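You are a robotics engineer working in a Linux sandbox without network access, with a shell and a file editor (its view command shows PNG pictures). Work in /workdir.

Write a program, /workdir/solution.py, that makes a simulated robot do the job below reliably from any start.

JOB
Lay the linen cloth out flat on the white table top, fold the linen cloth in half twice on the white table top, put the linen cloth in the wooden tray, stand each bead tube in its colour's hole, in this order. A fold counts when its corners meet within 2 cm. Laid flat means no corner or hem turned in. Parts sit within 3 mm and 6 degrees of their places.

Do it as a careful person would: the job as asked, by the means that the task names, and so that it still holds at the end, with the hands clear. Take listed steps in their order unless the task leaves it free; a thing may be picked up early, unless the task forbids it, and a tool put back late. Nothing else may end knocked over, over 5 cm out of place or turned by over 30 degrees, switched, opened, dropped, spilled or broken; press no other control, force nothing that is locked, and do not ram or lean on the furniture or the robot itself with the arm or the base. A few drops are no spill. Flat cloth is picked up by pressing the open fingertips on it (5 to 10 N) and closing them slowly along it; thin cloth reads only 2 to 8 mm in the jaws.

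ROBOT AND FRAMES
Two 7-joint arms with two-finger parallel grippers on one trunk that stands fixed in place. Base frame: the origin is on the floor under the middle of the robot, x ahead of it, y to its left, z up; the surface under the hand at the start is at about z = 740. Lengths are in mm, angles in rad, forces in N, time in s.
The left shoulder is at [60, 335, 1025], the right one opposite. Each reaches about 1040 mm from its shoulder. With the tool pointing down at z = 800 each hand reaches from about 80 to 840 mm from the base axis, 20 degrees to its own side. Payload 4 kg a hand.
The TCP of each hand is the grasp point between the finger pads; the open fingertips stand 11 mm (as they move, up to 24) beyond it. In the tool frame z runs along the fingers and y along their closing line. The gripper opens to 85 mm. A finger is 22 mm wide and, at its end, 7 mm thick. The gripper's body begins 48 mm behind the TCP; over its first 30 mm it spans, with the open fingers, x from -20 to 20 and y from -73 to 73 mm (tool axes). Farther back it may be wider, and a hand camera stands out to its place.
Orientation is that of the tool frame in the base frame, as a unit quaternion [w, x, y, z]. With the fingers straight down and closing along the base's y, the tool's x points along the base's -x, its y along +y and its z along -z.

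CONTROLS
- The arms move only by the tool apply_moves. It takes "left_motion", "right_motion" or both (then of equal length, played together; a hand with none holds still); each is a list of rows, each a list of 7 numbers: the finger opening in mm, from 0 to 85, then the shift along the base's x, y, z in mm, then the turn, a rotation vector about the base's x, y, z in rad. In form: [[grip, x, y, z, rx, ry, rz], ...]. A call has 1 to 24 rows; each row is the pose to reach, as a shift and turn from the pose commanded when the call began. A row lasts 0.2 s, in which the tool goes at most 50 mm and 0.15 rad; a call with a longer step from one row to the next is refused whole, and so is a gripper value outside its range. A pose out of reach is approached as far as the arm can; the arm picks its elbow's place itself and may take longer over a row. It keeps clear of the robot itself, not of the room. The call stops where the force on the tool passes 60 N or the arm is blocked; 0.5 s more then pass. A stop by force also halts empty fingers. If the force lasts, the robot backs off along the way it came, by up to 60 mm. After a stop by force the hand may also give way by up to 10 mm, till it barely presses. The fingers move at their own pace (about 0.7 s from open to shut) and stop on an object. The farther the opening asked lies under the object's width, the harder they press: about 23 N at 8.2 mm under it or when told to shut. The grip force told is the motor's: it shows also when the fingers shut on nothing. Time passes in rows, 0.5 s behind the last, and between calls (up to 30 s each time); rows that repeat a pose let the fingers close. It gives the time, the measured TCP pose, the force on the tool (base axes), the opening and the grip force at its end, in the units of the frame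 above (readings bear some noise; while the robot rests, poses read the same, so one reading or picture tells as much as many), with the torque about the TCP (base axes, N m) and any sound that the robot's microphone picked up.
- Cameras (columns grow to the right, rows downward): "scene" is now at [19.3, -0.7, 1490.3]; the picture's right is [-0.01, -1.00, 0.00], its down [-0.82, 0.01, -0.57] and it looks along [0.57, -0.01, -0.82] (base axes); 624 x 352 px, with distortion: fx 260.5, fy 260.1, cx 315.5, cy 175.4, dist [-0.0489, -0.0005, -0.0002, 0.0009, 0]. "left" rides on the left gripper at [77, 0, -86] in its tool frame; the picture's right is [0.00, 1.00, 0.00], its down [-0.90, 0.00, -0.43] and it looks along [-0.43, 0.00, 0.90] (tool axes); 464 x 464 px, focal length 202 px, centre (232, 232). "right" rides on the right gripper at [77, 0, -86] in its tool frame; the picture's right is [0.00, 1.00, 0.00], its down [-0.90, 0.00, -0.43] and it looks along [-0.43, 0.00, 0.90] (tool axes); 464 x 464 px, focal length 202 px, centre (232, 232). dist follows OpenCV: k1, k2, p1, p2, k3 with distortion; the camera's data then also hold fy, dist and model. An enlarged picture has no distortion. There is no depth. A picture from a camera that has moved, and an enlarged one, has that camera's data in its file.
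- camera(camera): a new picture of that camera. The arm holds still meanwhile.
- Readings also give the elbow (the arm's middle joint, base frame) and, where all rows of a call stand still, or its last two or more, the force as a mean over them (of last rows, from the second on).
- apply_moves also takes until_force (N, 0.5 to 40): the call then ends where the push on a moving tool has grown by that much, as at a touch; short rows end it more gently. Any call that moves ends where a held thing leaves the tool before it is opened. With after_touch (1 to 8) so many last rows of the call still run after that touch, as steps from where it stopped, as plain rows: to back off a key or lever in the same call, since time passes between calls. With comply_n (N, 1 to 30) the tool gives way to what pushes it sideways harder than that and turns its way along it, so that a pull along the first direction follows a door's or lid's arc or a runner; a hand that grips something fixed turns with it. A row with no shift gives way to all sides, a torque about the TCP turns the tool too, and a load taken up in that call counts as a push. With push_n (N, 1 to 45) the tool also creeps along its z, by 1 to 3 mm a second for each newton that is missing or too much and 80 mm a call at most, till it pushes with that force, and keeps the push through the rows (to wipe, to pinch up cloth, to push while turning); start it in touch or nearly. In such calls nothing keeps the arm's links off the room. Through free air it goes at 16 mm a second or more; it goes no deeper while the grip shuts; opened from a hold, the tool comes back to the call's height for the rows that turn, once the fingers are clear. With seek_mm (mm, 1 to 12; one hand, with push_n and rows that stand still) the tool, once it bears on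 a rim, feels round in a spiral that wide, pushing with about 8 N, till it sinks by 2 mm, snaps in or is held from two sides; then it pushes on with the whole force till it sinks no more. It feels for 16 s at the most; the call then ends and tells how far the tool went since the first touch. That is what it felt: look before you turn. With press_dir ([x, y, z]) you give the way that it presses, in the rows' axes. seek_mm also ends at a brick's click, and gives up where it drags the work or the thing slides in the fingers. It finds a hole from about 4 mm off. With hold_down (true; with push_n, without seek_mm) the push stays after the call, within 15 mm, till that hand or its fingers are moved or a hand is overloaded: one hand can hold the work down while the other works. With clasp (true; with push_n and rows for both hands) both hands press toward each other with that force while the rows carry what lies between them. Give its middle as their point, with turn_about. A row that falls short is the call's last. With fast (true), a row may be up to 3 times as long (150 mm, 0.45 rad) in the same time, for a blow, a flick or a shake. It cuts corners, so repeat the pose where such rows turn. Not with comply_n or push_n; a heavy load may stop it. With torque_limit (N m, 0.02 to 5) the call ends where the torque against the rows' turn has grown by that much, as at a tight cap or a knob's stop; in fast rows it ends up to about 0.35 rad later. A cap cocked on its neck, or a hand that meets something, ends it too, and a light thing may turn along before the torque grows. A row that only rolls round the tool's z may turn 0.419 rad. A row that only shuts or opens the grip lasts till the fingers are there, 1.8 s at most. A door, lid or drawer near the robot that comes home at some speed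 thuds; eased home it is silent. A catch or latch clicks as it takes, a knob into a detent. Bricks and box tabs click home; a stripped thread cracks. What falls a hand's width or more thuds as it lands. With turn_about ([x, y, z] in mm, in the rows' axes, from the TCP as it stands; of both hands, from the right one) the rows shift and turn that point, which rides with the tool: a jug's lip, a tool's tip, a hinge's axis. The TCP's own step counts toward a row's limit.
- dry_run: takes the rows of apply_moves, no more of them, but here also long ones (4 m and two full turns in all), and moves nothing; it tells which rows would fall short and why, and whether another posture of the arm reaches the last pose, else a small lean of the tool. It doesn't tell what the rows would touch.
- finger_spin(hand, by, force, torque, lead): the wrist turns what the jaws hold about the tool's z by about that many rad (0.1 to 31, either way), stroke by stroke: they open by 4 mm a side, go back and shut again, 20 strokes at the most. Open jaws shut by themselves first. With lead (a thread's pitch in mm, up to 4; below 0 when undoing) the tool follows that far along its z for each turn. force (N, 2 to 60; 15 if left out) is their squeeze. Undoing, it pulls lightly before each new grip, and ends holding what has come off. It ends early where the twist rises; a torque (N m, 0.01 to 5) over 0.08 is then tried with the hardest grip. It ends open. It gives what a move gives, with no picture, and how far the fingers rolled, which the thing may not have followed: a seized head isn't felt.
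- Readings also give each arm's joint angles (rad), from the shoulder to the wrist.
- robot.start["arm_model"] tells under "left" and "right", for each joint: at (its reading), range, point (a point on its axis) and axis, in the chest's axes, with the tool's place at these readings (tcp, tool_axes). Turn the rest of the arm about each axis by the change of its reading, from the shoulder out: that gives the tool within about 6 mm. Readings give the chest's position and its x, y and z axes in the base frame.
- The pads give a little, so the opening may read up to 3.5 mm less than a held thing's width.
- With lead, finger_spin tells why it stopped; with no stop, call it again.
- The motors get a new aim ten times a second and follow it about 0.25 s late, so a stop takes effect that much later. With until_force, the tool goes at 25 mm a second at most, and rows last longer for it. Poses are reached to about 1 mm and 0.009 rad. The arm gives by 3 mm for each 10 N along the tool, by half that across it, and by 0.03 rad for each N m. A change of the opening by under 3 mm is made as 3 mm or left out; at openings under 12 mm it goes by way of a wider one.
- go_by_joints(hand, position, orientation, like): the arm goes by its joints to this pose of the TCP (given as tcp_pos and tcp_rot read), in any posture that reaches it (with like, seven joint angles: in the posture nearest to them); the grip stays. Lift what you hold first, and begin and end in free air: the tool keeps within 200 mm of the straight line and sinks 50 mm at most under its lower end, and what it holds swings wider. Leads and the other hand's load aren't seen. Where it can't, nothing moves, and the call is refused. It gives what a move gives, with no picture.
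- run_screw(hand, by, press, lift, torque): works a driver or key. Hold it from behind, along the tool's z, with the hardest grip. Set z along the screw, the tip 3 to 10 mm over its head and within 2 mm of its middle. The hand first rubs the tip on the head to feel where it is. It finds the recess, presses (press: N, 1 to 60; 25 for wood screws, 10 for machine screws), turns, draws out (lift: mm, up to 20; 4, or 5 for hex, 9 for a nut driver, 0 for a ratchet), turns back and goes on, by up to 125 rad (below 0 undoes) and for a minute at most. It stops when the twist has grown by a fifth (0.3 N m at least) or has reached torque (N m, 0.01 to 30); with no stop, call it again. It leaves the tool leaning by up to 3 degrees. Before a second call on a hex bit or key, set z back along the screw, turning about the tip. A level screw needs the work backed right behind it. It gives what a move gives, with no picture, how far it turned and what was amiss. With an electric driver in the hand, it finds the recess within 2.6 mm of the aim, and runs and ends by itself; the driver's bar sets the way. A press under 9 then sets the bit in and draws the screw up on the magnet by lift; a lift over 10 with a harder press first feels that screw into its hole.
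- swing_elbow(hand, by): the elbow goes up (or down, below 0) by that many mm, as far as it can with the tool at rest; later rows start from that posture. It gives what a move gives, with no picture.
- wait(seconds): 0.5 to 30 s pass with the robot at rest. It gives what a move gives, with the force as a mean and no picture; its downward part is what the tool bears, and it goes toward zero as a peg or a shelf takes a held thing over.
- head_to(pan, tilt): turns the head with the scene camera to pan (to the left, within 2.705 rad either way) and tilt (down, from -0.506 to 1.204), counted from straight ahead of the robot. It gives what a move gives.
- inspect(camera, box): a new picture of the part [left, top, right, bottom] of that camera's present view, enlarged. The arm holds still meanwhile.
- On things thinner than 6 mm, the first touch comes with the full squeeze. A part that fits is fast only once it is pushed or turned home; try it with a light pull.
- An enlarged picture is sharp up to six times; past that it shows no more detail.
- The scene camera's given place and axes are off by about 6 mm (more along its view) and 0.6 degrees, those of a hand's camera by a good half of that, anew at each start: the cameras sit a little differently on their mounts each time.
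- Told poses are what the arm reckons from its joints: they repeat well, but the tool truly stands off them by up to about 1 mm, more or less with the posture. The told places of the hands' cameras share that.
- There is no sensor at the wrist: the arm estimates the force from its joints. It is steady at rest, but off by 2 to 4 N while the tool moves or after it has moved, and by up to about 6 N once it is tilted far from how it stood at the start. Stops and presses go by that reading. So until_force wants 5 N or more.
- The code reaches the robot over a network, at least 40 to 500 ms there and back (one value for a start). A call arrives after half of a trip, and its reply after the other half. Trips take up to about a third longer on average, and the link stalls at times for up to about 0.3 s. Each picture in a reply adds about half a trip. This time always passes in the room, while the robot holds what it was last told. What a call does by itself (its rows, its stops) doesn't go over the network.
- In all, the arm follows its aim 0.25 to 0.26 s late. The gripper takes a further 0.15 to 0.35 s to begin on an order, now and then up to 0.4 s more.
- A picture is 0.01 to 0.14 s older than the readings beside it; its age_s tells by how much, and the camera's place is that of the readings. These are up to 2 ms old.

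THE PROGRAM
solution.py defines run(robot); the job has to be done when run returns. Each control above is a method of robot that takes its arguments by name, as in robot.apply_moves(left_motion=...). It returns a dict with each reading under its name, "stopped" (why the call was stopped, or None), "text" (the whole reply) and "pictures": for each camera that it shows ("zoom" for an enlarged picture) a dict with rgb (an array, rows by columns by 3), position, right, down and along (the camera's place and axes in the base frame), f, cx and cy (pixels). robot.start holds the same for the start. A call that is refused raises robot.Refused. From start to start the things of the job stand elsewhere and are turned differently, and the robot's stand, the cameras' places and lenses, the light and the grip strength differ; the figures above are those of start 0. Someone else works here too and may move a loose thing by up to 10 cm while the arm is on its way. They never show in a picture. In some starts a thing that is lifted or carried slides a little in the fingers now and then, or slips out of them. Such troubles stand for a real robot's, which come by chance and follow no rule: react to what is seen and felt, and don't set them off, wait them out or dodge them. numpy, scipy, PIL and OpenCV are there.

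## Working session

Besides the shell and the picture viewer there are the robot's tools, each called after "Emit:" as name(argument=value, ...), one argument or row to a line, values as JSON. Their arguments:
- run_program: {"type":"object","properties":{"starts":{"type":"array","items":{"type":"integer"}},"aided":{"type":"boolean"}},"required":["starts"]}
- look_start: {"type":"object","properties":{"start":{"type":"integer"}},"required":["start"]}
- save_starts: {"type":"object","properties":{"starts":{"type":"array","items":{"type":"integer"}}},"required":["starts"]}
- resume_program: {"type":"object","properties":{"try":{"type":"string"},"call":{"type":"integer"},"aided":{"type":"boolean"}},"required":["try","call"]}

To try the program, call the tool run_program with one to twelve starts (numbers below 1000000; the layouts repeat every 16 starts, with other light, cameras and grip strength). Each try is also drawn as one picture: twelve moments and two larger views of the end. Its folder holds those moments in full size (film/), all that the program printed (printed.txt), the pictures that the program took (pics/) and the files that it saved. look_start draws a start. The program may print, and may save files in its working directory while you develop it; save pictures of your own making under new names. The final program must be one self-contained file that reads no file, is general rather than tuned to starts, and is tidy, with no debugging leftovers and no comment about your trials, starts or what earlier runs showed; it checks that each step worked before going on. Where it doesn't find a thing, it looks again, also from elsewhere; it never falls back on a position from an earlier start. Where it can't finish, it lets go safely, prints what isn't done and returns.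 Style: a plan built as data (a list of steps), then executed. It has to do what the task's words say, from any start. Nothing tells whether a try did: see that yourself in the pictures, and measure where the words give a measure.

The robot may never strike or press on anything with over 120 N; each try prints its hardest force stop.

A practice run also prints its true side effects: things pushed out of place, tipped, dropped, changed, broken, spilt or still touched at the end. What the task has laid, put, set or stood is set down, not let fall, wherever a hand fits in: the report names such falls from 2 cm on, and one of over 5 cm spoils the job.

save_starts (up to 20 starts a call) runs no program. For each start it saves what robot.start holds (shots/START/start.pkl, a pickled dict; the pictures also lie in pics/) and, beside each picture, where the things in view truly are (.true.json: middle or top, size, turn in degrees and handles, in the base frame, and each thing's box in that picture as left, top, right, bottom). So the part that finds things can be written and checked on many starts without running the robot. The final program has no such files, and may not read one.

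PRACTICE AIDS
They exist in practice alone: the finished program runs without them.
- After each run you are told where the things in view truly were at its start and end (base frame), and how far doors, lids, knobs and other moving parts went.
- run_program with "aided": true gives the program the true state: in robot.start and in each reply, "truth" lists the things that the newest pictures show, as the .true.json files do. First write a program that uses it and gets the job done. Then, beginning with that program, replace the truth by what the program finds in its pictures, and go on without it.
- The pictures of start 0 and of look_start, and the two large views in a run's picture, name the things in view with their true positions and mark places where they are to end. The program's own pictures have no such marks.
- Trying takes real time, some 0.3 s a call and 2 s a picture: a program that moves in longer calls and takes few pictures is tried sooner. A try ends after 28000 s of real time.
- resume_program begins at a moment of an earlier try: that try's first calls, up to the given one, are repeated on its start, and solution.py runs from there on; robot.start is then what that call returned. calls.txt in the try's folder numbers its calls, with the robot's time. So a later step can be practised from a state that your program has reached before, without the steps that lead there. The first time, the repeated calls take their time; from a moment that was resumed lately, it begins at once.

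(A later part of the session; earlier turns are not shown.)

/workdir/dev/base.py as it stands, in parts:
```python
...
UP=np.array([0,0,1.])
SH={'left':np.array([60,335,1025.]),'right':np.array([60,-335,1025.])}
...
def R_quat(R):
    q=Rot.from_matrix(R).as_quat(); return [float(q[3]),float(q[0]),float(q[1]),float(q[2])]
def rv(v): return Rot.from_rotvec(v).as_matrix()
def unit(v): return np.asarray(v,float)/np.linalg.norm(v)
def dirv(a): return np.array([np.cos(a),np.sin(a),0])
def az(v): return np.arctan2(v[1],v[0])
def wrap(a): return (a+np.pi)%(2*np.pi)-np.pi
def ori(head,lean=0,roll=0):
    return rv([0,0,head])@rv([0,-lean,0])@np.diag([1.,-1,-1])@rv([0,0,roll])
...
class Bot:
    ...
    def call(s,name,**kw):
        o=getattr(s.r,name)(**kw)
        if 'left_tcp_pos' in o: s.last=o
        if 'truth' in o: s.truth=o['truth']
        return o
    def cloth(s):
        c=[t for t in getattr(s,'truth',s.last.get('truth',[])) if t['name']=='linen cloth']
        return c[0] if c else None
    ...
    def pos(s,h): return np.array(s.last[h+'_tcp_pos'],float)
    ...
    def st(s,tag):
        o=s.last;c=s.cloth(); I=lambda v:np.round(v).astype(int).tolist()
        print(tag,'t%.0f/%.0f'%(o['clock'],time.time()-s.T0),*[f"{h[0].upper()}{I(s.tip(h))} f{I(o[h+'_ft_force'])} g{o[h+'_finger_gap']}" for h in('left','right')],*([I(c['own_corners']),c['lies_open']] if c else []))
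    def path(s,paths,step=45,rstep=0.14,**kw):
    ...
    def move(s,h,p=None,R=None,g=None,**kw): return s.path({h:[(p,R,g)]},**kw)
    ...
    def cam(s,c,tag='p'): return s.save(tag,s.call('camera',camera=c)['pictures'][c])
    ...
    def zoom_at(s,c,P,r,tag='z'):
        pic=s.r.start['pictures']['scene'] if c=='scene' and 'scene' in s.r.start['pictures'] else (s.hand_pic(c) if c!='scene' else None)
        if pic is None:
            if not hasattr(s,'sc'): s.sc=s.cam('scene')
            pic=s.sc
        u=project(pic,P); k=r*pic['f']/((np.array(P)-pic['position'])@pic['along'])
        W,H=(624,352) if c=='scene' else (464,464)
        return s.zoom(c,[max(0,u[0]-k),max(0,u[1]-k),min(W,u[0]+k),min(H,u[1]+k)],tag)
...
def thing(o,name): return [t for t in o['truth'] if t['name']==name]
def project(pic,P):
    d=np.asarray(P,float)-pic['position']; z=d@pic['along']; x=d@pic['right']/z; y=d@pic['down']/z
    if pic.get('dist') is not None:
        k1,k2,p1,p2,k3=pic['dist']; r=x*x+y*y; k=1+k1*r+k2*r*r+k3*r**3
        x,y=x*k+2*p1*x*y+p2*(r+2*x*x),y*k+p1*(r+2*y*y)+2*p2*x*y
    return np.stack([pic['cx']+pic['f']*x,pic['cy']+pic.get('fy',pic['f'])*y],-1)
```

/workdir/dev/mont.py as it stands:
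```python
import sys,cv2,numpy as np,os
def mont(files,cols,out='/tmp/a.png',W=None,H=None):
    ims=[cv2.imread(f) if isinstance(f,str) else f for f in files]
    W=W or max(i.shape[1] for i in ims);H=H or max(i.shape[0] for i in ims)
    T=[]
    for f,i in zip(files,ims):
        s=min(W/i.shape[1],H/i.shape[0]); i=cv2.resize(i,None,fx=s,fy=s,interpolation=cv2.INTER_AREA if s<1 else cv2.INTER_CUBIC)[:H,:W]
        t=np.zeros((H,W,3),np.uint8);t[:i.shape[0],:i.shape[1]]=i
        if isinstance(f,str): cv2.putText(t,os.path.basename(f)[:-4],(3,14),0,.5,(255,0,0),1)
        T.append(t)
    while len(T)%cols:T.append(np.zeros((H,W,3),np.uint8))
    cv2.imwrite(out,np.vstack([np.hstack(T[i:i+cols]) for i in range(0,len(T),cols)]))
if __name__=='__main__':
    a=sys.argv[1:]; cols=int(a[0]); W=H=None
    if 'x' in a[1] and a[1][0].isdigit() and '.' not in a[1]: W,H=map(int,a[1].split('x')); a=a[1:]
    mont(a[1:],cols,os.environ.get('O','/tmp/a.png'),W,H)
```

```bash
cd /workdir/runs/; ls; for d in 00[4-9]*; do echo $d; grep -v ^turn $d/printed.txt | cut -c1-300; tail -1 $d/printed.txt; done
```

```text
002_start4
003_start4
004_start0
004_start1
004_start3
004_start6
004_start7
004_start8
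004_start0
pinch lean 0.00 t20/48 L[694, 109, 741] f[-3, 0, 7] g4.8 R[400, -302, 1026] f[0, 0, 0] g85.2 [[784, 238, 745], [760, 166, 742], [676, 100, 753], [894, 87, 741]] 0.34
  SHORT left 264 2.29 ['left_joint angles: [0.3, 1.203, 1.134, 0.04, -1.122, 1.916, -0.646]', 'left hand out of reach, approached as far as the arm can: row 6 (row 6: joint 4 at its end (1 is at the shoulder); short by 31.0 mm and 0.0 rad)']
lift t23/64 L[727, 142, 940] f[0, -1, -1] g1.6 R[400, -301, 1026] f[0, 0, 0] g85.2 [[789, 242, 744], [712, 197, 743], [717, 138, 956], [821, 30, 741]] 0.29
  SHORT right 10 0.04 ['right_joint angles: [0.49, 1.166, 0.321, 2.178, -2.318, 2.049, 3.061]', 'right hand out of reach, approached as far as the arm can: row 10 (row 10: joint 6, 7 at its end (1 is at the shoulder); short by 10.0 mm and 0.052 rad)']
look t33/91 L[727, 142, 940] f[-1, 0, -2] g1.6 R[507, 55, 938] f[4, 1, 0] g85.2 [[789, 242, 744], [712, 197, 743], [717, 138, 956], [821, 30, 741]] 0.29
turn t48/140 L[727, 142, 939] f[-1, -3, -1] g1.6 R[507, 54, 938] f[4, 1, 0] g85.2 [[790, 242, 744], [706, 204, 743], [735, 131, 955], [814, 28, 741]] 0.29
004_start1
pinch lean 0.00 t16/42 L[524, 161, 742] f[0, 0, 7] g1.1 R[400, -301, 1027] f[-1, 3, -1] g85.1 [[455, 295, 741], [519, 197, 741], [498, 156, 741], [633, 274, 741]] 0.33
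lift t22/79 L[559, 200, 1133] f[-2, 0, -1] g1.1 R[400, -300, 1027] f[0, 2, 0] g85.1 [[571, 181, 926], [549, 224, 991], [590, 202, 1077], [527, 140, 937]] 0.16
  SHORT right 10 0.05 ['right_joint angles: [0.49, 1.166, 0.318, 2.183, -2.32, 2.051, 3.061]', 'right hand out of reach, approached as far as the arm can: row 10 (row 10: joint 6, 7 at its end (1 is at the shoulder); short by 10.0 mm and 0.052 rad)']
look t33/111 L[559, 200, 1133] f[-2, 0, 0] g1.1 R[506, 54, 938] f[-1, 3, 0] g85.1 [[547, 173, 917], [561, 220, 989], [592, 194, 1075], [510, 145, 925]] 0.16
turn t45/154 L[559, 200, 1133] f[-1, -1, 0] g1.1 R[507, 54, 938] f[-1, 3, 0] g85.1 [[540, 222, 909], [586, 203, 990], [579, 172, 1069], [485, 231, 923]] 0.17
004_start3
pinch lean 0.00 t18/46 L[623, 92, 742] f[-2, 0, 8] g1.9 R[400, -301, 1025] f[4, 0, -4] g85.3 [[578, 166, 759], [640, 127, 740], [597, 75, 749], [741, 171, 741]] 0.22
lift t25/76 L[559, 200, 1132] f[1, 0, 0] g1.6 R[400, -301, 1025] f[3, 0, -2] g85.3 [[518, 204, 807], [534, 218, 886], [554, 217, 1099], [577, 120, 960]] 0.11
  SHORT right 10 0.05 ['right_joint angles: [0.489, 1.166, 0.316, 2.18, -2.316, 2.047, 3.058]', 'right hand out of reach, approached as far as the arm can: row 10 (row 10: joint 6, 7 at its end (1 is at the shoulder); short by 10.0 mm and 0.052 rad)']
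look t35/101 L[559, 201, 1132] f[0, 0, 1] g1.6 R[507, 55, 937] f[0, 3, -6] g85.3 [[555, 195, 804], [569, 202, 881], [555, 217, 1098], [546, 108, 961]] 0.11
turn t46/136 L[560, 201, 1131] f[-3, 1, 1] g1.6 R[507, 55, 938] f[0, 3, -7] g85.3 [[550, 196, 802], [546, 182, 879], [578, 193, 1099], [499, 270, 957]] 0.11
004_start6
  SHORT left 1 0.8 ['left_joint angles: [0.949, 0.616, 1.033, 1.309, -0.52, 1.496, 1.178]', 'right hand out of reach, approached as far as the arm can: row 5 (row 5: joint 6, 7 at its end (1 is at the shoulder); short by 1.0 mm and 0.279 rad)']
  SHORT right 2 1.07 ['right_joint angles: [-0.202, 1.084, 2.018, 1.384, -1.121, 2.051, -3.063]', 'right hand out of reach, approached as far as the arm can: row 5 (row 5: joint 6, 7 at its end (1 is at the shoulder); short by 1.0 mm and 0.279 rad)']
  SHORT left 165 0.0 ['left_joint angles: [1.031, 0.346, 1.129, 1.653, -0.318, 1.347, 1.293]', 'right hand out of reach, approached as far as the arm can: row 4 (row 4: joint 6, 7 at its end (1 is at the shoulder); short by 44.0 mm and 0.0 rad)']
  SHORT right 264 0.01 ['right_joint angles: [0.157, 1.087, 2.178, 1.658, -0.969, 2.047, -3.056]', 'right hand out of reach, approached as far as the arm can: row 4 (row 4: joint 6, 7 at its end (1 is at the shoulder); short by 44.0 mm and 0.0 rad)']
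pinch lean 0.00 t19/53 L[566, 114, 741] f[1, 0, 7] g5.7 R[372, -563, 1023] f[1, 0, 1] g85.3 [[524, 235, 767], [574, 170, 742], [548, 94, 746], [676, 230, 741]] 0.23
lift t26/83 L[558, 201, 1131] f[3, 2, -3] g1.6 R[372, -563, 1023] f[1, -1, 1] g85.3 [[573, 196, 787], [576, 176, 870], [558, 230, 1126], [516, 128, 935]] 0.11
  SHORT right 319 1.16 ['right_joint angles: [0.164, 1.086, 2.183, 1.67, -0.969, 2.049, -3.061]', 'right hand out of reach, approached as far as the arm can: row 1 (row 1: joint 6, 7 at its end (1 is at the shoulder); short by 33.0 mm and 0.122 rad)']
  SHORT right 620 1.74 ['right_joint angles: [0.166, 1.086, 2.176, 1.672, -0.965, 2.058, -3.063]', 'right hand out of reach, approached as far as the arm can: row 1 (row 1: joint 6, 7 at its end (1 is at the shoulder); short by 39.0 mm and 0.105 rad)']
look t27/87 L[558, 201, 1130] f[2, 2, -3] g1.6 R[372, -554, 1021] f[1, -1, 0] g85.3 [[578, 201, 787], [583, 180, 870], [558, 230, 1126], [527, 126, 934]] 0.11
Traceback (most recent call last):
  File "solution.py", line 121, in run
    b.st('turn'); b.zoom_at('right',H-[0,0,230],180,'hang')
                  ~~~~~~~~~^^^^^^^^^^^^^^^^^^^^^^^^^^^^^^^^
  File "solution.py", line 91, in zoom_at
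    return s.zoom(c,[max(0,u[0]-k),max(0,u[1]-k),min(W,u[0]+k),min(H,u[1]+k)],tag)
           ~~~~~~^^^^^^^^^^^^^^^^^^^^^^^^^^^^^^^^^^^^^^^^^^^^^^^^^^^^^^^^^^^^^^^^^
  File "solution.py", line 81, in zoom
    def zoom(s,c,box,tag='z'): return s.save(tag,s.call('inspect',camera=c,box=[int(x) for x in box])['pictures']['zoom'])
                                                 ~~~~~~^^^^^^^^^^^^^^^^^^^^^^^^^^^^^^^^^^^^^^^^^^^^^^
  File "solution.py", line 24, in call
    o=getattr(s.r,name)(**kw)
Refused: 1934 is not a number from 0 to 464
Refused: 1934 is not a number from 0 to 464
004_start7
pinch lean 0.00 t22/61 L[524, 177, 742] f[-2, 2, 7] g1.7 R[400, -300, 1025] f[0, 0, -2] g85.2 [[552, 320, 741], [540, 207, 740], [495, 173, 744], [671, 235, 741]] 0.31
lift t28/89 L[560, 200, 1133] f[-2, 1, 0] g1.7 R[400, -300, 1025] f[1, 0, -1] g85.2 [[597, 187, 979], [550, 197, 1017], [574, 223, 1117], [538, 160, 944]] 0.14
  SHORT right 168 0.73 ['right_joint angles: [3.011, -0.321, 3.061, 2.532, -2.122, 0.949, 2.754]', 'right hand out of reach, approached as far as the arm can: row 5 (row 5: joint 3, 4 at its end (1 is at the shoulder); short by 9.0 mm and 0.035 rad)']
look t34/106 L[560, 200, 1133] f[-2, 0, 0] g1.7 R[488, -96, 984] f[0, -3, 3] g85.2 [[596, 190, 979], [549, 200, 1017], [574, 223, 1116], [539, 160, 944]] 0.13
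turn t50/163 L[560, 200, 1133] f[-2, 0, 1] g1.7 R[488, -96, 984] f[0, -2, 2] g85.2 [[524, 168, 974], [564, 199, 1013], [569, 175, 1122], [561, 224, 939]] 0.14
004_start8
pinch lean 0.00 t20/57 L[546, 231, 742] f[0, 1, 7] g2.8 R[400, -300, 1026] f[0, 1, -1] g85.3 [[506, 318, 747], [551, 264, 741], [517, 221, 745], [679, 304, 741]] 0.25
lift t26/88 L[559, 200, 1133] f[0, -1, -3] g2.0 R[400, -300, 1026] f[0, 1, -1] g85.3 [[529, 197, 946], [533, 196, 1017], [566, 223, 1113], [519, 107, 951]] 0.12
  SHORT right 9 0.04 ['right_joint angles: [0.49, 1.171, 0.307, 2.178, -2.33, 2.053, 3.063]', 'right hand out of reach, approached as far as the arm can: row 10 (row 10: joint 6, 7 at its end (1 is at the shoulder); short by 9.0 mm and 0.035 rad)']
look t37/115 L[559, 200, 1133] f[0, -2, 1] g2.0 R[507, 56, 938] f[2, 2, 0] g85.3 [[529, 202, 947], [533, 196, 1016], [566, 224, 1113], [521, 108, 950]] 0.12
turn t52/166 L[559, 199, 1133] f[0, -1, 0] g2.0 R[507, 56, 937] f[2, 2, 0] g85.3 [[573, 217, 947], [571, 216, 1015], [575, 176, 1119], [495, 255, 940]] 0.13
```

```bash
cd /workdir; cat > dev/view.py <<'E'
import pickle,glob,cv2,numpy as np,sys,os
sys.path.insert(0,'/workdir/dev')
from base import project
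from mont import mont
def load(f):
    p=pickle.load(open(f,'rb')); p['bgr']=cv2.imdecode(p['rgb'],1); p['rgb']=p['bgr'][...,::-1].copy(); return p
def corners(p):
    c=[t for t in (p.get('truth') or []) if t['name']=='linen cloth']
    return np.array(c[0]['own_corners']) if c else None
def marked(f,lab=None):
    p=load(f); im=p['bgr'].copy(); C=corners(p)
    if C is not None:
        for i,u in enumerate(project(p,C)):
            if np.abs(u).max()<5000:
                cv2.circle(im,(int(u[0]),int(u[1])),7,(0,255,0),1); cv2.putText(im,str(i),(int(u[0])+7,int(u[1])),0,.5,(0,200,0),1)
    cv2.putText(im,lab or (f.split('/')[-2][-7:]+' '+os.path.basename(f)[1:-4]),(3,16),0,.6,(255,80,0),2)
    return im
if __name__=='__main__':
    a=sys.argv[1:]; W,H=map(int,a[1].split('x'))
    mont([marked(f) for f in a[2:]],int(a[0]),os.environ.get('O','/tmp/a.png'),W,H)
E
python3 dev/view.py 3 520x295 runs/004*/d*heap.pkl; O=/tmp/b.png python3 dev/view.py 4 380x380 runs/004_start[138]/d00[2468]_hang.pkl
```

```text
(no output)
```

View /tmp/a.png

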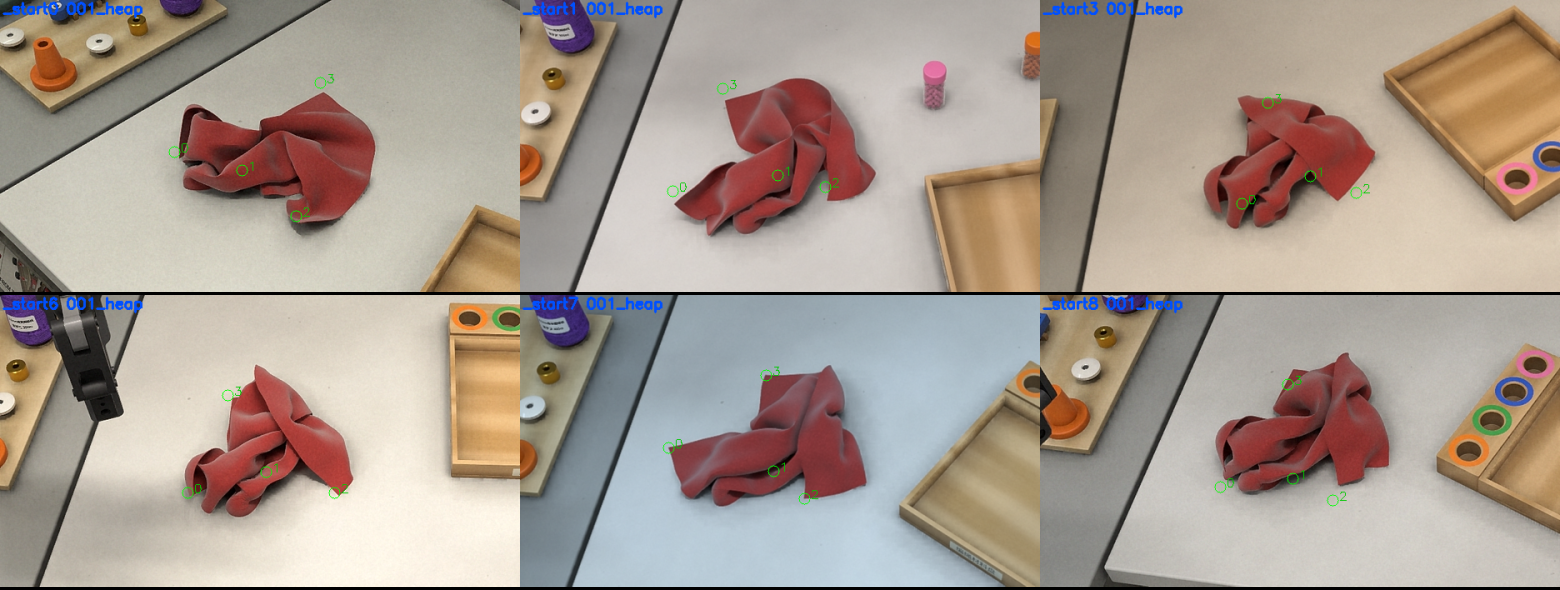

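View /tmp/b.png

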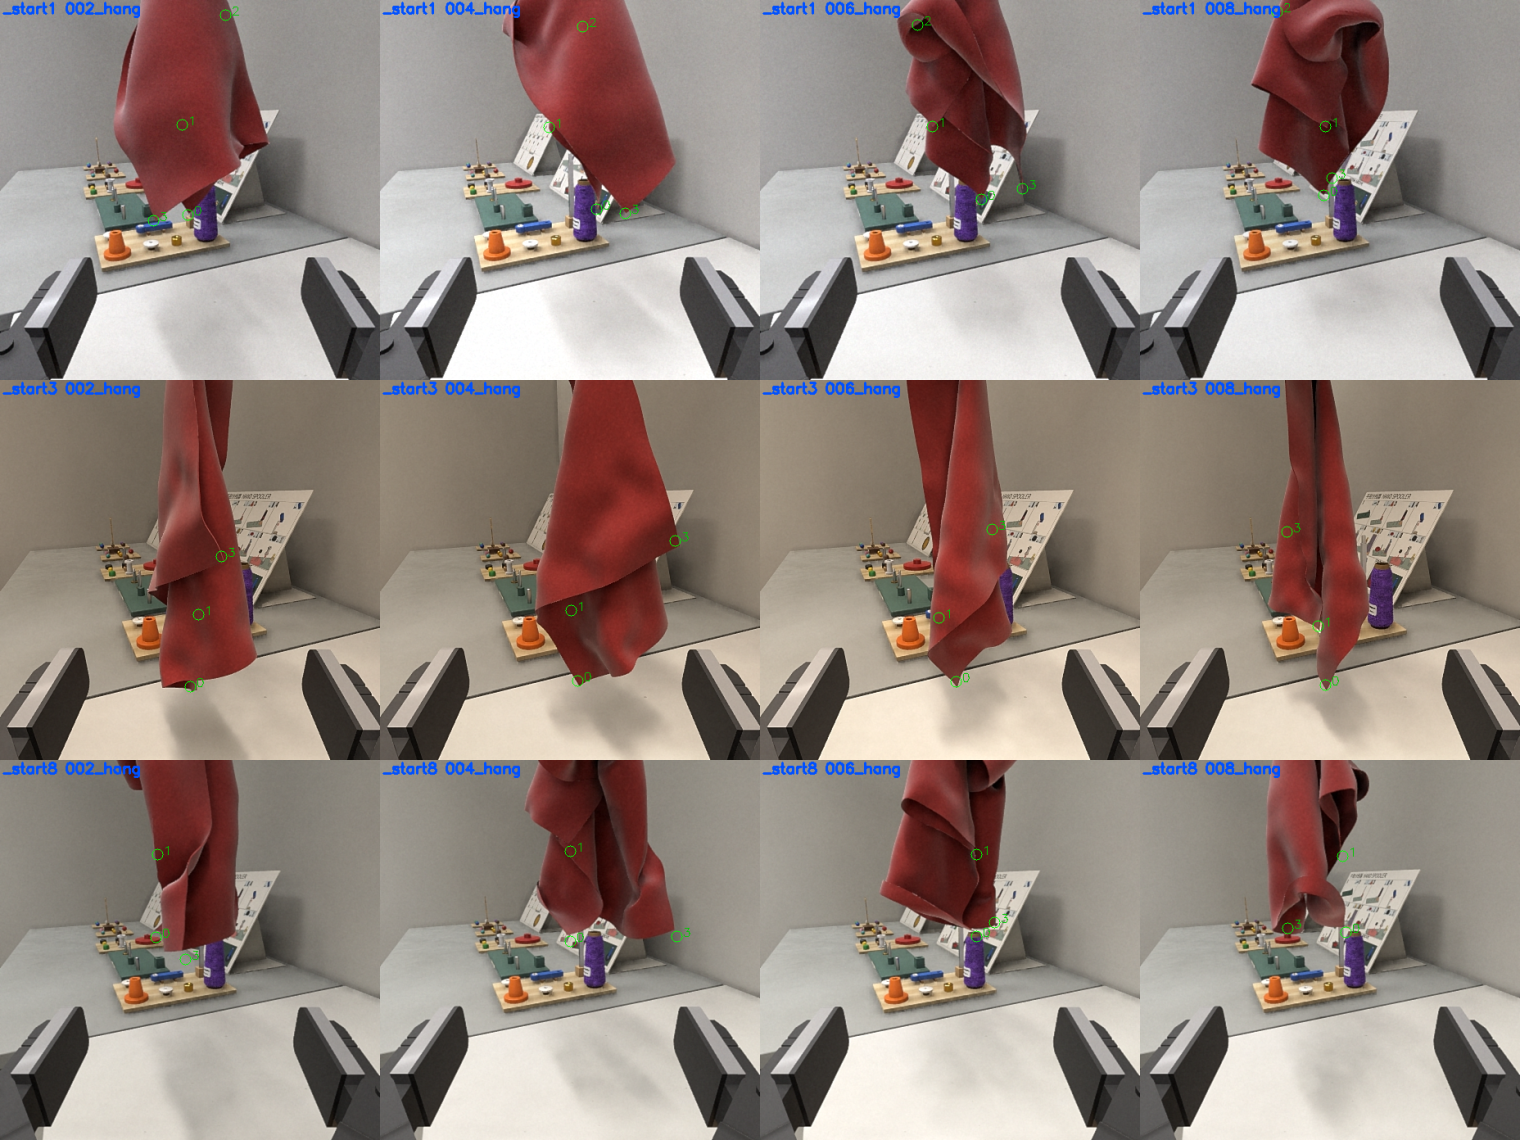

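```bash
cd /workdir; cat > dev/kin.py <<'E'
def rodr(a,t):
    K=np.array([[0,-a[2],a[1]],[a[2],0,-a[0]],[-a[1],a[0],0]])
    return np.eye(3)+np.sin(t)*K+(1-np.cos(t))*K@K
class Kin:
    def __init__(s,start,h):
        m=start['arm_model'][h]; s.at=np.array(m['at']); s.P=np.array(m['point']); s.A=np.array([unit(a) for a in m['axis']])
        s.tcp=np.array(m['tcp']); s.R=np.array(m['tool_axes']).T; s.rng=np.array(m['range']); s.o=np.array(start['chest position'])
    def fk(s,q):
        R=np.eye(3);t=s.o.copy();P=[];A=[]
        for i in range(7):
            P.append(R@s.P[i]+t);A.append(R@s.A[i])
            Ri=rodr(s.A[i],q[i]-s.at[i]); t=t+R@(s.P[i]-Ri@s.P[i]); R=R@Ri
        return R@s.tcp+t,R@s.R,np.array(P),np.array(A)
    def ik(s,p,R,q0,it=60):
        q=np.array(q0,float)
        for _ in range(it):
            x,Rx,P,A=s.fk(q); e=np.r_[(p-x)/300,Rot.from_matrix(R@Rx.T).as_rotvec()]
            if np.linalg.norm(e)<1e-3: break
            J=np.vstack([np.cross(A,x-P).T/300,A.T])
            d=J.T@np.linalg.solve(J@J.T+1e-3*np.eye(6),e); d*=min(1,.4/np.abs(d).max())
            q=np.clip(q+d,s.rng[:,0],s.rng[:,1])
        return q,np.linalg.norm(e)
E
cat > /tmp/t.py <<'E'
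exec(open('/workdir/dev/base.py').read()); exec(open('/workdir/dev/kin.py').read())
np.set_printoptions(precision=2,suppress=True,linewidth=150)
d=pickle.load(open('/workdir/shots/0/start.pkl','rb'))
for i in range(16):
    e=pickle.load(open(f'/workdir/shots/{i}/start.pkl','rb')); print(i,e['left_joint angles'],e['right_joint angles'])
for h,sg in(('left',1),('right',-1)):
    k=Kin(d,h)
    for q0 in ([0,.5,0,1.4,0,1.2,0],[-.3,.5,-.5,1.4,.2,1.2,0]):
        q,e=k.ik(np.array([450,sg*380,1000.]),ori(0,0.2),q0); print(h,q,e,k.fk(q)[2][3])
import glob
for f in sorted(glob.glob('/workdir/runs/004*/d00[12]*.pkl')):
    r=pickle.load(open(f,'rb'))['read']
    print(f[18:],r['left_tcp_pos'],r['left_joint angles'],r['left_elbow'],'|',r['right_tcp_pos'],r['right_joint angles'],r['right_elbow'])
E
python3 /tmp/t.py
```

```text
0 [-0.009, 0.354, -0.684, 1.461, 0.223, 1.405, 2.457] [-0.555, 0.572, -1.204, 1.541, 0.539, 1.4, 2.452]
1 [-0.112, 0.578, -0.754, 1.429, 0.398, 1.293, 2.468] [-0.67, 0.838, -1.393, 1.445, 0.822, 1.524, 2.454]
2 [-0.347, 0.485, -0.846, 1.569, 0.377, 1.257, 2.581] [-0.126, 0.513, -0.737, 1.358, 0.34, 1.398, 2.539]
3 [0.091, 0.545, -0.503, 1.332, 0.26, 1.33, 2.545] [-0.728, 0.686, -1.229, 1.47, 0.646, 1.436, 2.627]
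4 [-0.279, 0.599, -0.942, 1.503, 0.494, 1.293, 2.423] [-0.653, 0.539, -1.314, 1.461, 0.518, 1.536, 2.501]
5 [-0.143, 0.517, -0.691, 1.487, 0.339, 1.258, 2.553] [-0.532, 0.524, -1.201, 1.398, 0.485, 1.539, 2.508]
6 [0.07, 0.538, -0.553, 1.271, 0.276, 1.407, 2.539] [-0.531, 0.422, 0.548, 1.363, -0.218, 1.415, -2.068]
7 [0.108, 0.592, -0.581, 1.241, 0.316, 1.398, 2.477] [-0.524, 0.595, -1.0, 1.515, 0.51, 1.311, 2.613]
8 [-0.035, 0.506, -0.613, 1.353, 0.29, 1.368, 2.566] [-0.45, 0.475, -1.0, 1.482, 0.4, 1.401, 2.576]
9 [-0.023, 0.553, -0.691, 1.285, 0.346, 1.422, 2.498] [-0.586, 0.728, -1.162, 1.426, 0.665, 1.417, 2.562]
10 [0.002, 0.569, -0.639, 1.356, 0.337, 1.325, 2.496] [-0.274, 0.339, -0.93, 1.545, 0.274, 1.396, 2.464]
11 [0.311, 0.389, -0.382, 1.285, 0.141, 1.494, 2.464] [0.52, 0.469, 0.922, 1.552, -0.382, 1.309, -2.693]
12 [0.304, 0.396, -0.382, 1.349, 0.145, 1.422, 2.461] [-0.874, 0.641, -1.576, 1.597, 0.639, 1.553, 2.424]
13 [-0.646, 0.576, -1.288, 1.567, 0.557, 1.421, 2.457] [-0.384, 0.595, -1.094, 1.463, 0.531, 1.401, 2.416]
14 [0.429, 0.368, -0.456, 1.557, 0.166, 1.255, 2.229] [0.485, 0.337, 1.005, 1.538, -0.288, 1.422, -2.606]
15 [-0.105, 0.4, -0.517, 1.442, 0.197, 1.351, 2.719] [-0.621, 0.6, -1.269, 1.597, 0.583, 1.379, 2.428]
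left [-0.15  0.12  0.01  1.91 -0.04  0.91  0.18] 0.00013854113234684851 [ 108.87  342.83 1442.52]
left [-0.59  0.15 -0.49  1.9   0.06  0.92  0.07] 0.00011868576868683138 [ 106.08  368.12 1441.32]
right [-0.15  0.12  0.01  1.91 -0.04  0.92  0.18] 0.00013718260867140336 [ 109.07 -342.69 1442.53]
right [-0.59  0.15 -0.49  1.9   0.06  0.92  0.07] 0.00011669455098623844 [ 106.28 -368.06 1441.32]
start0/d001_heap.pkl [349.0, 380.4, 1049.4] [1.508, 0.215, 1.967, 1.899, -0.204, 1.33, 0.855] [80.1, 235.9, 1435.2] | [400.5, -301.7, 1050.3] [0.981, 0.119, 1.025, 1.773, -0.108, 1.309, 0.41] [97.9, -288.9, 1442.2]
start0/d002_hang.pkl [726.8, 142.3, 963.8] [0.29, 1.206, 1.051, 0.021, -1.044, 1.922, 1.632] [441.0, 224.8, 1170.0] | [498.0, 32.4, 934.6] [0.49, 1.164, 0.319, 2.18, -2.32, 2.047, 3.06] [404.0, -153.0, 1189.1]
start1/d001_heap.pkl [350.1, 380.7, 1049.1] [1.318, 0.377, 1.962, 1.901, -0.358, 1.398, 1.077] [113.9, 177.8, 1413.9] | [400.2, -300.4, 1050.5] [0.81, 0.096, 0.81, 1.772, -0.075, 1.302, 0.361] [96.0, -302.0, 1443.1]
start1/d002_hang.pkl [558.9, 200.4, 1156.5] [0.656, 0.623, 1.038, 0.82, -0.567, 1.918, 1.977] [263.1, 183.9, 1363.1] | [497.4, 32.0, 934.6] [0.489, 1.164, 0.316, 2.183, -2.32, 2.049, 3.06] [404.9, -153.1, 1188.9]
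start3/d001_heap.pkl [349.5, 380.4, 1049.7] [1.309, 0.38, 1.958, 1.897, -0.36, 1.405, 1.075] [114.9, 177.1, 1413.1] | [399.6, -300.4, 1049.2] [1.011, 0.119, 1.045, 1.778, -0.101, 1.304, 0.396] [97.0, -288.0, 1442.0]
start3/d002_hang.pkl [559.2, 200.5, 1155.5] [0.665, 0.62, 1.04, 0.833, -0.56, 1.906, 1.974] [260.9, 183.0, 1364.0] | [497.7, 32.7, 934.3] [0.487, 1.164, 0.314, 2.18, -2.318, 2.046, 3.058] [405.1, -154.1, 1189.0]
start6/d001_heap.pkl [447.3, 246.8, 1037.8] [1.031, 0.346, 1.129, 1.653, -0.318, 1.347, 1.293] [143.9, 208.0, 1419.1] | [372.0, -562.2, 1047.2] [0.157, 1.087, 2.178, 1.658, -0.969, 2.047, -3.056] [433.0, -286.1, 1216.2]
start7/d001_heap.pkl [350.2, 380.6, 1049.8] [1.442, 0.251, 1.944, 1.895, -0.244, 1.346, 0.909] [88.1, 222.9, 1430.9] | [400.1, -300.4, 1049.3] [1.292, 0.255, 1.501, 1.784, -0.26, 1.342, 0.607] [102.0, -224.9, 1429.9]
start7/d002_hang.pkl [559.8, 199.9, 1156.9] [0.597, 0.581, 0.84, 0.819, -0.447, 1.878, 1.911] [258.7, 203.8, 1373.9] | [473.6, -112.6, 994.0] [3.009, -0.321, 3.06, 2.532, -2.122, 0.949, 2.754] [193.0, -328.9, 1424.0]
start8/d001_heap.pkl [349.6, 379.5, 1049.9] [1.302, 0.393, 1.967, 1.899, -0.372, 1.412, 1.094] [117.9, 172.9, 1410.9] | [399.8, -300.2, 1050.0] [1.211, 0.18, 1.335, 1.78, -0.183, 1.323, 0.513] [98.2, -257.8, 1438.0]
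start8/d002_hang.pkl [559.0, 200.0, 1156.4] [0.654, 0.614, 1.012, 0.826, -0.546, 1.904, 1.967] [261.0, 186.1, 1365.9] | [497.9, 34.1, 933.6] [0.49, 1.171, 0.305, 2.178, -2.332, 2.053, 3.063] [405.0, -152.0, 1187.1]
```

```bash
cd /workdir; cat > dev/vis.py <<'E'
TZ=740.
def top_view(pic,cen,half,res=1.,z=TZ):
    n=int(2*half/res); g=(np.arange(n)-n/2+.5)*res
    X,Y=np.meshgrid(cen[0]-g,cen[1]-g,indexing='ij')
    P=np.stack([X,Y,np.full_like(X,z)],-1); u=project(pic,P).astype(np.float32)-.5
    return cv2.remap(pic['rgb'],u[...,0],u[...,1],cv2.INTER_LINEAR),P
def on_plane(pic,uv,z=TZ):
    uv=np.asarray(uv,float); x=(uv[...,0]-pic['cx'])/pic['f']; y=(uv[...,1]-pic['cy'])/pic.get('fy',pic['f'])
    if pic.get('dist') is not None:
        q=cv2.undistortPoints(np.stack([x,y],-1).reshape(-1,1,2),np.eye(3),np.array(pic['dist'],float)).reshape(uv.shape); x,y=q[...,0],q[...,1]
    d=pic['along']+x[...,None]*pic['right']+y[...,None]*pic['down']
    return pic['position']+d*((z-pic['position'][2])/d[...,2])[...,None]
def red_mask(rgb):
    f=cv2.GaussianBlur(rgb,(0,0),.7).astype(np.float32)+4
    v=f.min(2); w=np.median(f[v>np.percentile(v,70)],axis=0); f=f/w
    r,g,b=f[...,0],f[...,1],f[...,2]
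    return (r>1.3*g)&(r>1.25*b)&(np.abs(g-b)<.2*(r-np.minimum(g,b)))
def outline(pic,cen,half=260):
    im,P=top_view(pic,cen,half)
    m=cv2.morphologyEx(red_mask(im).astype(np.uint8),cv2.MORPH_CLOSE,np.ones((3,3),np.uint8))
    cs=cv2.findContours(m,cv2.RETR_EXTERNAL,cv2.CHAIN_APPROX_NONE)[0]
    c=max(cs,key=cv2.contourArea)[:,0]
    pts=P[c[:,1],c[:,0],:2]
    if np.sum(pts[:,0]*np.roll(pts[:,1],-1)-pts[:,1]*np.roll(pts[:,0],-1))<0: pts=pts[::-1]
    from scipy.ndimage import gaussian_filter1d
    pts=gaussian_filter1d(pts,1,axis=0,mode='wrap')
    s=np.r_[0,np.cumsum(np.linalg.norm(np.roll(pts,-1,0)-pts,axis=1))]; t=np.arange(0,s[-1],1.)
    return np.stack([np.interp(t,s,np.r_[pts[:,k],pts[0,k]]) for k in(0,1)],1)
def cross2(a,b): return a[...,0]*b[...,1]-a[...,1]*b[...,0]
def vertices(c):
    n=len(c); a=c-np.roll(c,10,0); b=np.roll(c,-10,0)-c
    turn=np.arctan2(cross2(a,b),(a*b).sum(1)); out=[]
    for i in range(n):
        if turn[i]<.5 or turn[i]<turn[np.arange(i-12,i+13)%n].max(): continue
        sides=[]
        for sg in(-1,1):
            L=14
            for k in range(16,300,3):
                q=c[(i+sg*np.arange(4,k))%n]; d=unit(q[-1]-q[0])
                if np.abs(cross2(q-q[0],d)).max()>1.5+.02*k: break
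                L=k
            q=c[(i+sg*np.arange(4,min(L,40)))%n]; m=q.mean(0); d=np.linalg.svd(q-m)[2][0]; d*=np.sign(d@(m-c[i])); sides.append((m,d,L))
        (m0,d0,L0),(m1,d1,L1)=sides
        tip=m0+d0*cross2(m1-m0,d1)/cross2(d0,d1)
        out.append(dict(i=i,p=c[i],tip=tip,blunt=np.linalg.norm(tip-c[i]),angle=np.degrees(np.arccos(np.clip(d0@d1,-1,1))),into=unit(d0+d1),L=(L0,L1),d=(d0,d1)))
    return out
def area(c): return abs(cross2(c,np.roll(c,-1,0)).sum())/2
E
cat > dev/mot.py <<'E'
LOG=open('log.txt','w')
def print(*a): LOG.write(' '.join(str(x) for x in a)+'\n'); LOG.flush()
def v3(p,z=0): return np.array([p[0],p[1],z],float)
SG={'left':1,'right':-1}
def radial(h,p): return az(np.asarray(p)[:2]-SH[h][:2])
def tilt(h,p,head,lean):
    u=dirv(radial(h,p)); return rv(np.cross(-UP,u)*lean)@ori(head)
def tcp(tip,R): return np.asarray(tip,float)-24*R[:,2]
def reach(h,tip,R): return np.linalg.norm(np.asarray(tip)-333.5*R[:,2]-SH[h])
def carry_R(h,tip,head,lo=0):
    for a in np.arange(lo,1.4,.02):
        R=tilt(h,tip,head,a)
        if reach(h,tip,R)<680: break
    return R
def pinch_R(h,p,line):
    r=radial(h,p); best=None
    for d in np.radians(np.arange(-90,91,5)):
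        for flip in (0,np.pi):
            head=line+d+flip; rel=wrap(head-r)
            if abs(rel)>1.9: continue
            for a in np.arange(0,.9,.03):
                R=ori(head,a)
                if max(reach(h,v3(p,z),R) for z in(740,800))<705:
                    c=abs(d)+1.5*a+.1*abs(rel)
                    if best is None or c<best[0]: best=(c,head,a)
                    break
    return best[1],best[2]
class Bot2(Bot):
    def __init__(s,r):
        Bot.__init__(s,r); s.kin={h:Kin(r.start,h) for h in SG} if 'arm_model' in r.start else pickle.load(open('/workdir/dev/kin.pkl','rb'))
    def fly(s,h,p,R):
        az_=SG[h]*radial(h,p)
        q,e=s.kin[h].ik(np.array(p,float),R,[-az_-.6,.7,-.6,1.4,.3,1.2,0])
        try: s.call('go_by_joints',hand=h,position=[float(x) for x in p],orientation=R_quat(R),like=[float(x) for x in q])
        except s.r.Refused as ex: print('refused',ex); s.move(h,p,R)
    def park(s,h): s.fly(h,[400,SG[h]*400,1030],ori(0,.2))
    def survey(s,cen,tag='top'):
        h='left'; r=radial(h,cen); eye=v3(cen,1130)
        for a in np.arange(0.15,1,.03):
            R=ori(r,a); p=v3(cen,740)-(300)*R[:,2]-70*R[:,0]
            if np.linalg.norm(p-309.5*R[:,2]-SH[h])<690: break
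        s.fly(h,p,R); 
        if s.grip[h]<80: s.move(h,g=85)
        pic=s.zoom_at(h,v3(cen,740),230,tag); return outline(pic,cen)
    def grab(s,h,p,head,lean,g=26,f=7):
        R=ori(head,lean); low=11*np.sin(lean)
        s.grip[h]=g
        s.fly(h,tcp(v3(p,850),R),R)
        s.path({h:[(None,None,g),(tcp(v3(p,800),R),R,g),(tcp(v3(p,746+low),R),None,None)]})
        s.call('apply_moves',**{h+'_motion':[[g,0,0,0,0,0,0]]*3},push_n=f,press_dir=[0,0,-1]); s.st('press')
        s.call('apply_moves',**{h+'_motion':[[x,0,0,0,0,0,0] for x in [g]+list(np.linspace(g,0,5)[1:])+[0]]},push_n=f,press_dir=[0,0,-1]); s.grip[h]=0; s.st('pinch')
    def tips(s,P,**kw): return s.path({h:[(tcp(t,R),R,None) for t,R in P[h]] for h in P},**kw)
E
cat > /tmp/exp.py <<'E'
PAIR={567:(3,2),661:(3,2),562:(0,3),546:(0,3),776:(3,2),606:(3,2)}
def run(robot):
    b=Bot2(robot)
    cl=b.cloth(); cen=np.array(cl['centre']); C=b.corners(); tb=thing(robot.start,'white table top')[0]
    b.park('right'); b.st('park')
    c=b.survey(cen); V=vertices(c); b.st('survey')
    for v in V: print(np.round(v['tip']),round(v['angle']),round(v['blunt'],1),v['L'])
    pick=[min(V,key=lambda v:np.linalg.norm(v['tip']-C[i,:2])) for i in PAIR[int(cen[0])]]
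    pick.sort(key=lambda v:-v['tip'][1]); head={}
    for h,v in zip(('left','right'),pick):
        p=v['tip']+16*v['into']; hd,ln=pinch_R(h,p,az(v['into'])); print(h,p,hd,ln,az(v['into']))
        b.grab(h,p,hd,ln); head[h]=wrap(hd-az(v['into']))
        if h=='left':
            t=v3(p+[0,30],790); b.tips({h:[(t,b.R(h))]})
    ty=np.radians(tb['yaw']); left=-dirv(ty); back=dirv(ty+np.pi/2)
    Z=v3(tb['top'])+left*185-back*312+back*60   # middle of the near hem
    def poses(mid,z,w):
        o={}
        for h in SG:
            t=v3(mid+SG[h]*left*w/2,z); hd=az(back)-SG[h]*np.pi/4+head[h]
            o[h]=(t,carry_R(h,t,hd))
        return o
    def go(L,**kw): return b.tips({h:[l[h] for l in L] for h in SG},**kw)
    b.tips({h:[(b.tip(h)+[0,0,80],b.R(h))] for h in SG}); b.st('up')
    go([poses(Z+back*150,1020,170)]); b.st('lifted'); b.cam('scene','lifted')
    go([poses(Z+back*150,1020,290)],step=5,until_force=6); b.st('taut'); w=np.linalg.norm(b.tip('left')-b.tip('right')); print(w); b.cam('scene','taut')
    w-=8
    go([poses(Z+back*290,1020,w),poses(Z+back*270,975,w),poses(Z+back*60,770,w),poses(Z,750,w)],step=25); b.st('laid'); b.cam('scene','laid')
    b.path({h:[(None,None,30)]*3+[(b.pos(h)+[0,0,60],None,30)] for h in SG}); b.st('released')
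    b.park('right'); c=b.survey(Z+back*120); print('area',area(c)); b.st('end')
    for v in vertices(c): print(np.round(v['tip']),round(v['angle']),round(v['blunt'],1),v['L'])
E
cat dev/base.py dev/kin.py dev/vis.py dev/mot.py /tmp/exp.py > solution.py
```

```text
(no output)
```

Emit:
run_program(
  starts=[4,3,7],
  aided=true,
)

```text
start 4: the program ran to its end; ended at 64 s after 24 calls; force stops 0; side effects: none; picture: runs/005_start4/film.png
truly, at the start (base frame, mm): linen cloth middle [567.0, 162.0, 760.0], its own corners [[488.0, 203.0, 762.0], [552.0, 154.0, 741.0], [514.0, 107.0, 741.0], [656.0, 209.0, 741.0]], 23% lying open; white table top top [672.0, 23.0, 740.0], turned -90.0 degrees; wooden tray top [670.0, -54.0, 745.0], turned 165.0 degrees; wooden tray middle [663.0, -78.0, 754.0], turned 165.0 degrees; bead tube middle [460.0, -34.0, 768.0], turned -60.0 degrees; bead tube middle [493.0, -203.0, 768.0], turned -27.0 degrees; bead tube middle [737.0, -282.0, 768.0], turned -27.0 degrees; bead tube middle [562.0, -262.0, 768.0], turned 70.0 degrees; cone holder middle [513.0, 468.0, 774.0], turned -90.0 degrees; tension disc middle [577.0, 468.0, 762.0], turned -90.0 degrees; tension weight middle [629.0, 468.0, 759.0], turned -90.0 degrees; violet cord cone middle [693.0, 468.0, 813.0], turned -90.0 degrees; spooler parts board middle [605.0, 508.0, 757.0], turned -90.0 degrees; tension disc middle [511.0, 548.0, 762.0], turned -90.0 degrees; guide arm middle [604.0, 548.0, 765.0], turned -90.0 degrees; guide mast middle [695.0, 548.0, 835.0], turned -90.0 degrees
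truly, at the end (base frame, mm): linen cloth middle [544.0, 340.0, 750.0], its own corners [[661.0, 287.0, 751.0], [683.0, 353.0, 744.0], [585.0, 359.0, 744.0], [446.0, 346.0, 741.0]], 35% lying open; white table top top [672.0, 23.0, 740.0], turned -90.0 degrees; wooden tray top [670.0, -54.0, 745.0], turned 165.0 degrees; wooden tray middle [663.0, -78.0, 754.0], turned 165.0 degrees; bead tube middle [460.0, -34.0, 768.0], turned -60.0 degrees; bead tube middle [493.0, -203.0, 768.0], turned -27.0 degrees; bead tube middle [737.0, -282.0, 768.0], turned -27.0 degrees; bead tube middle [562.0, -262.0, 768.0], turned 70.0 degrees; cone holder middle [513.0, 468.0, 774.0], turned -90.0 degrees; tension disc middle [577.0, 468.0, 762.0], turned -90.0 degrees; tension weight middle [629.0, 468.0, 759.0], turned -90.0 degrees; violet cord cone middle [693.0, 468.0, 813.0], turned -90.0 degrees; tension disc middle [511.0, 548.0, 762.0], turned -90.0 degrees; spooler parts board middle [605.0, 508.0, 757.0], turned -90.0 degrees; guide arm middle [604.0, 548.0, 765.0], turned -90.0 degrees

start 3: the program ran to its end; ended at 76 s after 24 calls; force stops 0; side effects: none; picture: runs/005_start3/film.png
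truly, at the start (base frame, mm): linen cloth middle [661.0, 131.0, 759.0], its own corners [[594.0, 188.0, 759.0], [635.0, 125.0, 741.0], [608.0, 78.0, 741.0], [745.0, 173.0, 741.0]], 23% lying open; white table top top [723.0, -27.0, 740.0], turned -90.0 degrees; wooden tray top [730.0, -102.0, 745.0], turned 121.0 degrees; wooden tray middle [708.0, -115.0, 754.0], turned 121.0 degrees; bead tube middle [702.0, -290.0, 768.0], turned 14.0 degrees; bead tube middle [521.0, -319.0, 768.0], turned 145.0 degrees; bead tube middle [752.0, -297.0, 768.0], turned 27.0 degrees; bead tube middle [510.0, -212.0, 768.0], turned 26.0 degrees; cone holder middle [563.0, 418.0, 774.0], turned -90.0 degrees; tension disc middle [627.0, 418.0, 762.0], turned -90.0 degrees; tension weight middle [679.0, 418.0, 759.0], turned -90.0 degrees; violet cord cone middle [743.0, 418.0, 813.0], turned -90.0 degrees; spooler parts board middle [655.0, 458.0, 757.0], turned -90.0 degrees; tension disc middle [561.0, 498.0, 762.0], turned -90.0 degrees; guide arm middle [654.0, 498.0, 765.0], turned -90.0 degrees
truly, at the end (base frame, mm): linen cloth middle [620.0, 304.0, 755.0], its own corners [[723.0, 236.0, 741.0], [762.0, 352.0, 746.0], [582.0, 241.0, 741.0], [501.0, 290.0, 740.0]], 35% lying open; white table top top [723.0, -27.0, 740.0], turned -90.0 degrees; wooden tray top [730.0, -102.0, 745.0], turned 121.0 degrees; wooden tray middle [708.0, -115.0, 754.0], turned 121.0 degrees; bead tube middle [702.0, -290.0, 768.0], turned 14.0 degrees; bead tube middle [521.0, -319.0, 768.0], turned 145.0 degrees; bead tube middle [752.0, -297.0, 768.0], turned 27.0 degrees; bead tube middle [510.0, -212.0, 768.0], turned 26.0 degrees; cone holder middle [563.0, 418.0, 774.0], turned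 -90.0 degrees; tension disc middle [627.0, 418.0, 762.0], turned -90.0 degrees; tension weight middle [679.0, 418.0, 759.0], turned -90.0 degrees; violet cord cone middle [743.0, 418.0, 813.0], turned -90.0 degrees; tension disc middle [561.0, 498.0, 762.0], turned -90.0 degrees; spooler parts board middle [655.0, 458.0, 757.0], turned -90.0 degrees; guide arm middle [654.0, 498.0, 765.0], turned -90.0 degrees; guide mast middle [745.0, 498.0, 835.0], turned -90.0 degrees

start 7: the program ran to its end; ended at 87 s after 24 calls; force stops 0; side effects: none; picture: runs/005_start7/film.png
truly, at the start (base frame, mm): linen cloth middle [562.0, 198.0, 757.0], its own corners [[555.0, 320.0, 741.0], [534.0, 204.0, 743.0], [505.0, 167.0, 741.0], [665.0, 238.0, 741.0]], 31% lying open; white table top top [672.0, 23.0, 740.0], turned -90.0 degrees; wooden tray top [522.0, -59.0, 745.0], turned -122.0 degrees; wooden tray middle [543.0, -72.0, 754.0], turned -122.0 degrees; bead tube middle [769.0, -193.0, 768.0], turned 133.0 degrees; bead tube middle [413.0, -243.0, 768.0], turned -49.0 degrees; bead tube middle [583.0, -264.0, 768.0], turned 102.0 degrees; bead tube middle [692.0, -252.0, 768.0], turned 149.0 degrees; cone holder middle [513.0, 468.0, 774.0], turned -90.0 degrees; tension disc middle [577.0, 468.0, 762.0], turned -90.0 degrees; violet cord cone middle [693.0, 468.0, 813.0], turned -90.0 degrees; tension weight middle [629.0, 468.0, 759.0], turned -90.0 degrees
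truly, at the end (base frame, mm): linen cloth middle [584.0, 325.0, 751.0], its own corners [[405.0, 347.0, 743.0], [673.0, 359.0, 741.0], [531.0, 267.0, 741.0], [671.0, 403.0, 741.0]], 33% lying open; white table top top [672.0, 23.0, 740.0], turned -90.0 degrees; wooden tray top [522.0, -59.0, 745.0], turned -122.0 degrees; wooden tray middle [543.0, -72.0, 754.0], turned -122.0 degrees; bead tube middle [769.0, -193.0, 768.0], turned 133.0 degrees; bead tube middle [413.0, -243.0, 768.0], turned -49.0 degrees; bead tube middle [583.0, -264.0, 768.0], turned 102.0 degrees; bead tube middle [692.0, -252.0, 768.0], turned 149.0 degrees; cone holder middle [513.0, 468.0, 774.0], turned -90.0 degrees; tension disc middle [577.0, 468.0, 762.0], turned -90.0 degrees; tension weight middle [629.0, 468.0, 759.0], turned -90.0 degrees; violet cord cone middle [693.0, 468.0, 813.0], turned -90.0 degrees; tension disc middle [511.0, 548.0, 762.0], turned -90.0 degrees; spooler parts board middle [605.0, 508.0, 757.0], turned -90.0 degrees; guide arm middle [604.0, 548.0, 765.0], turned -90.0 degrees
```

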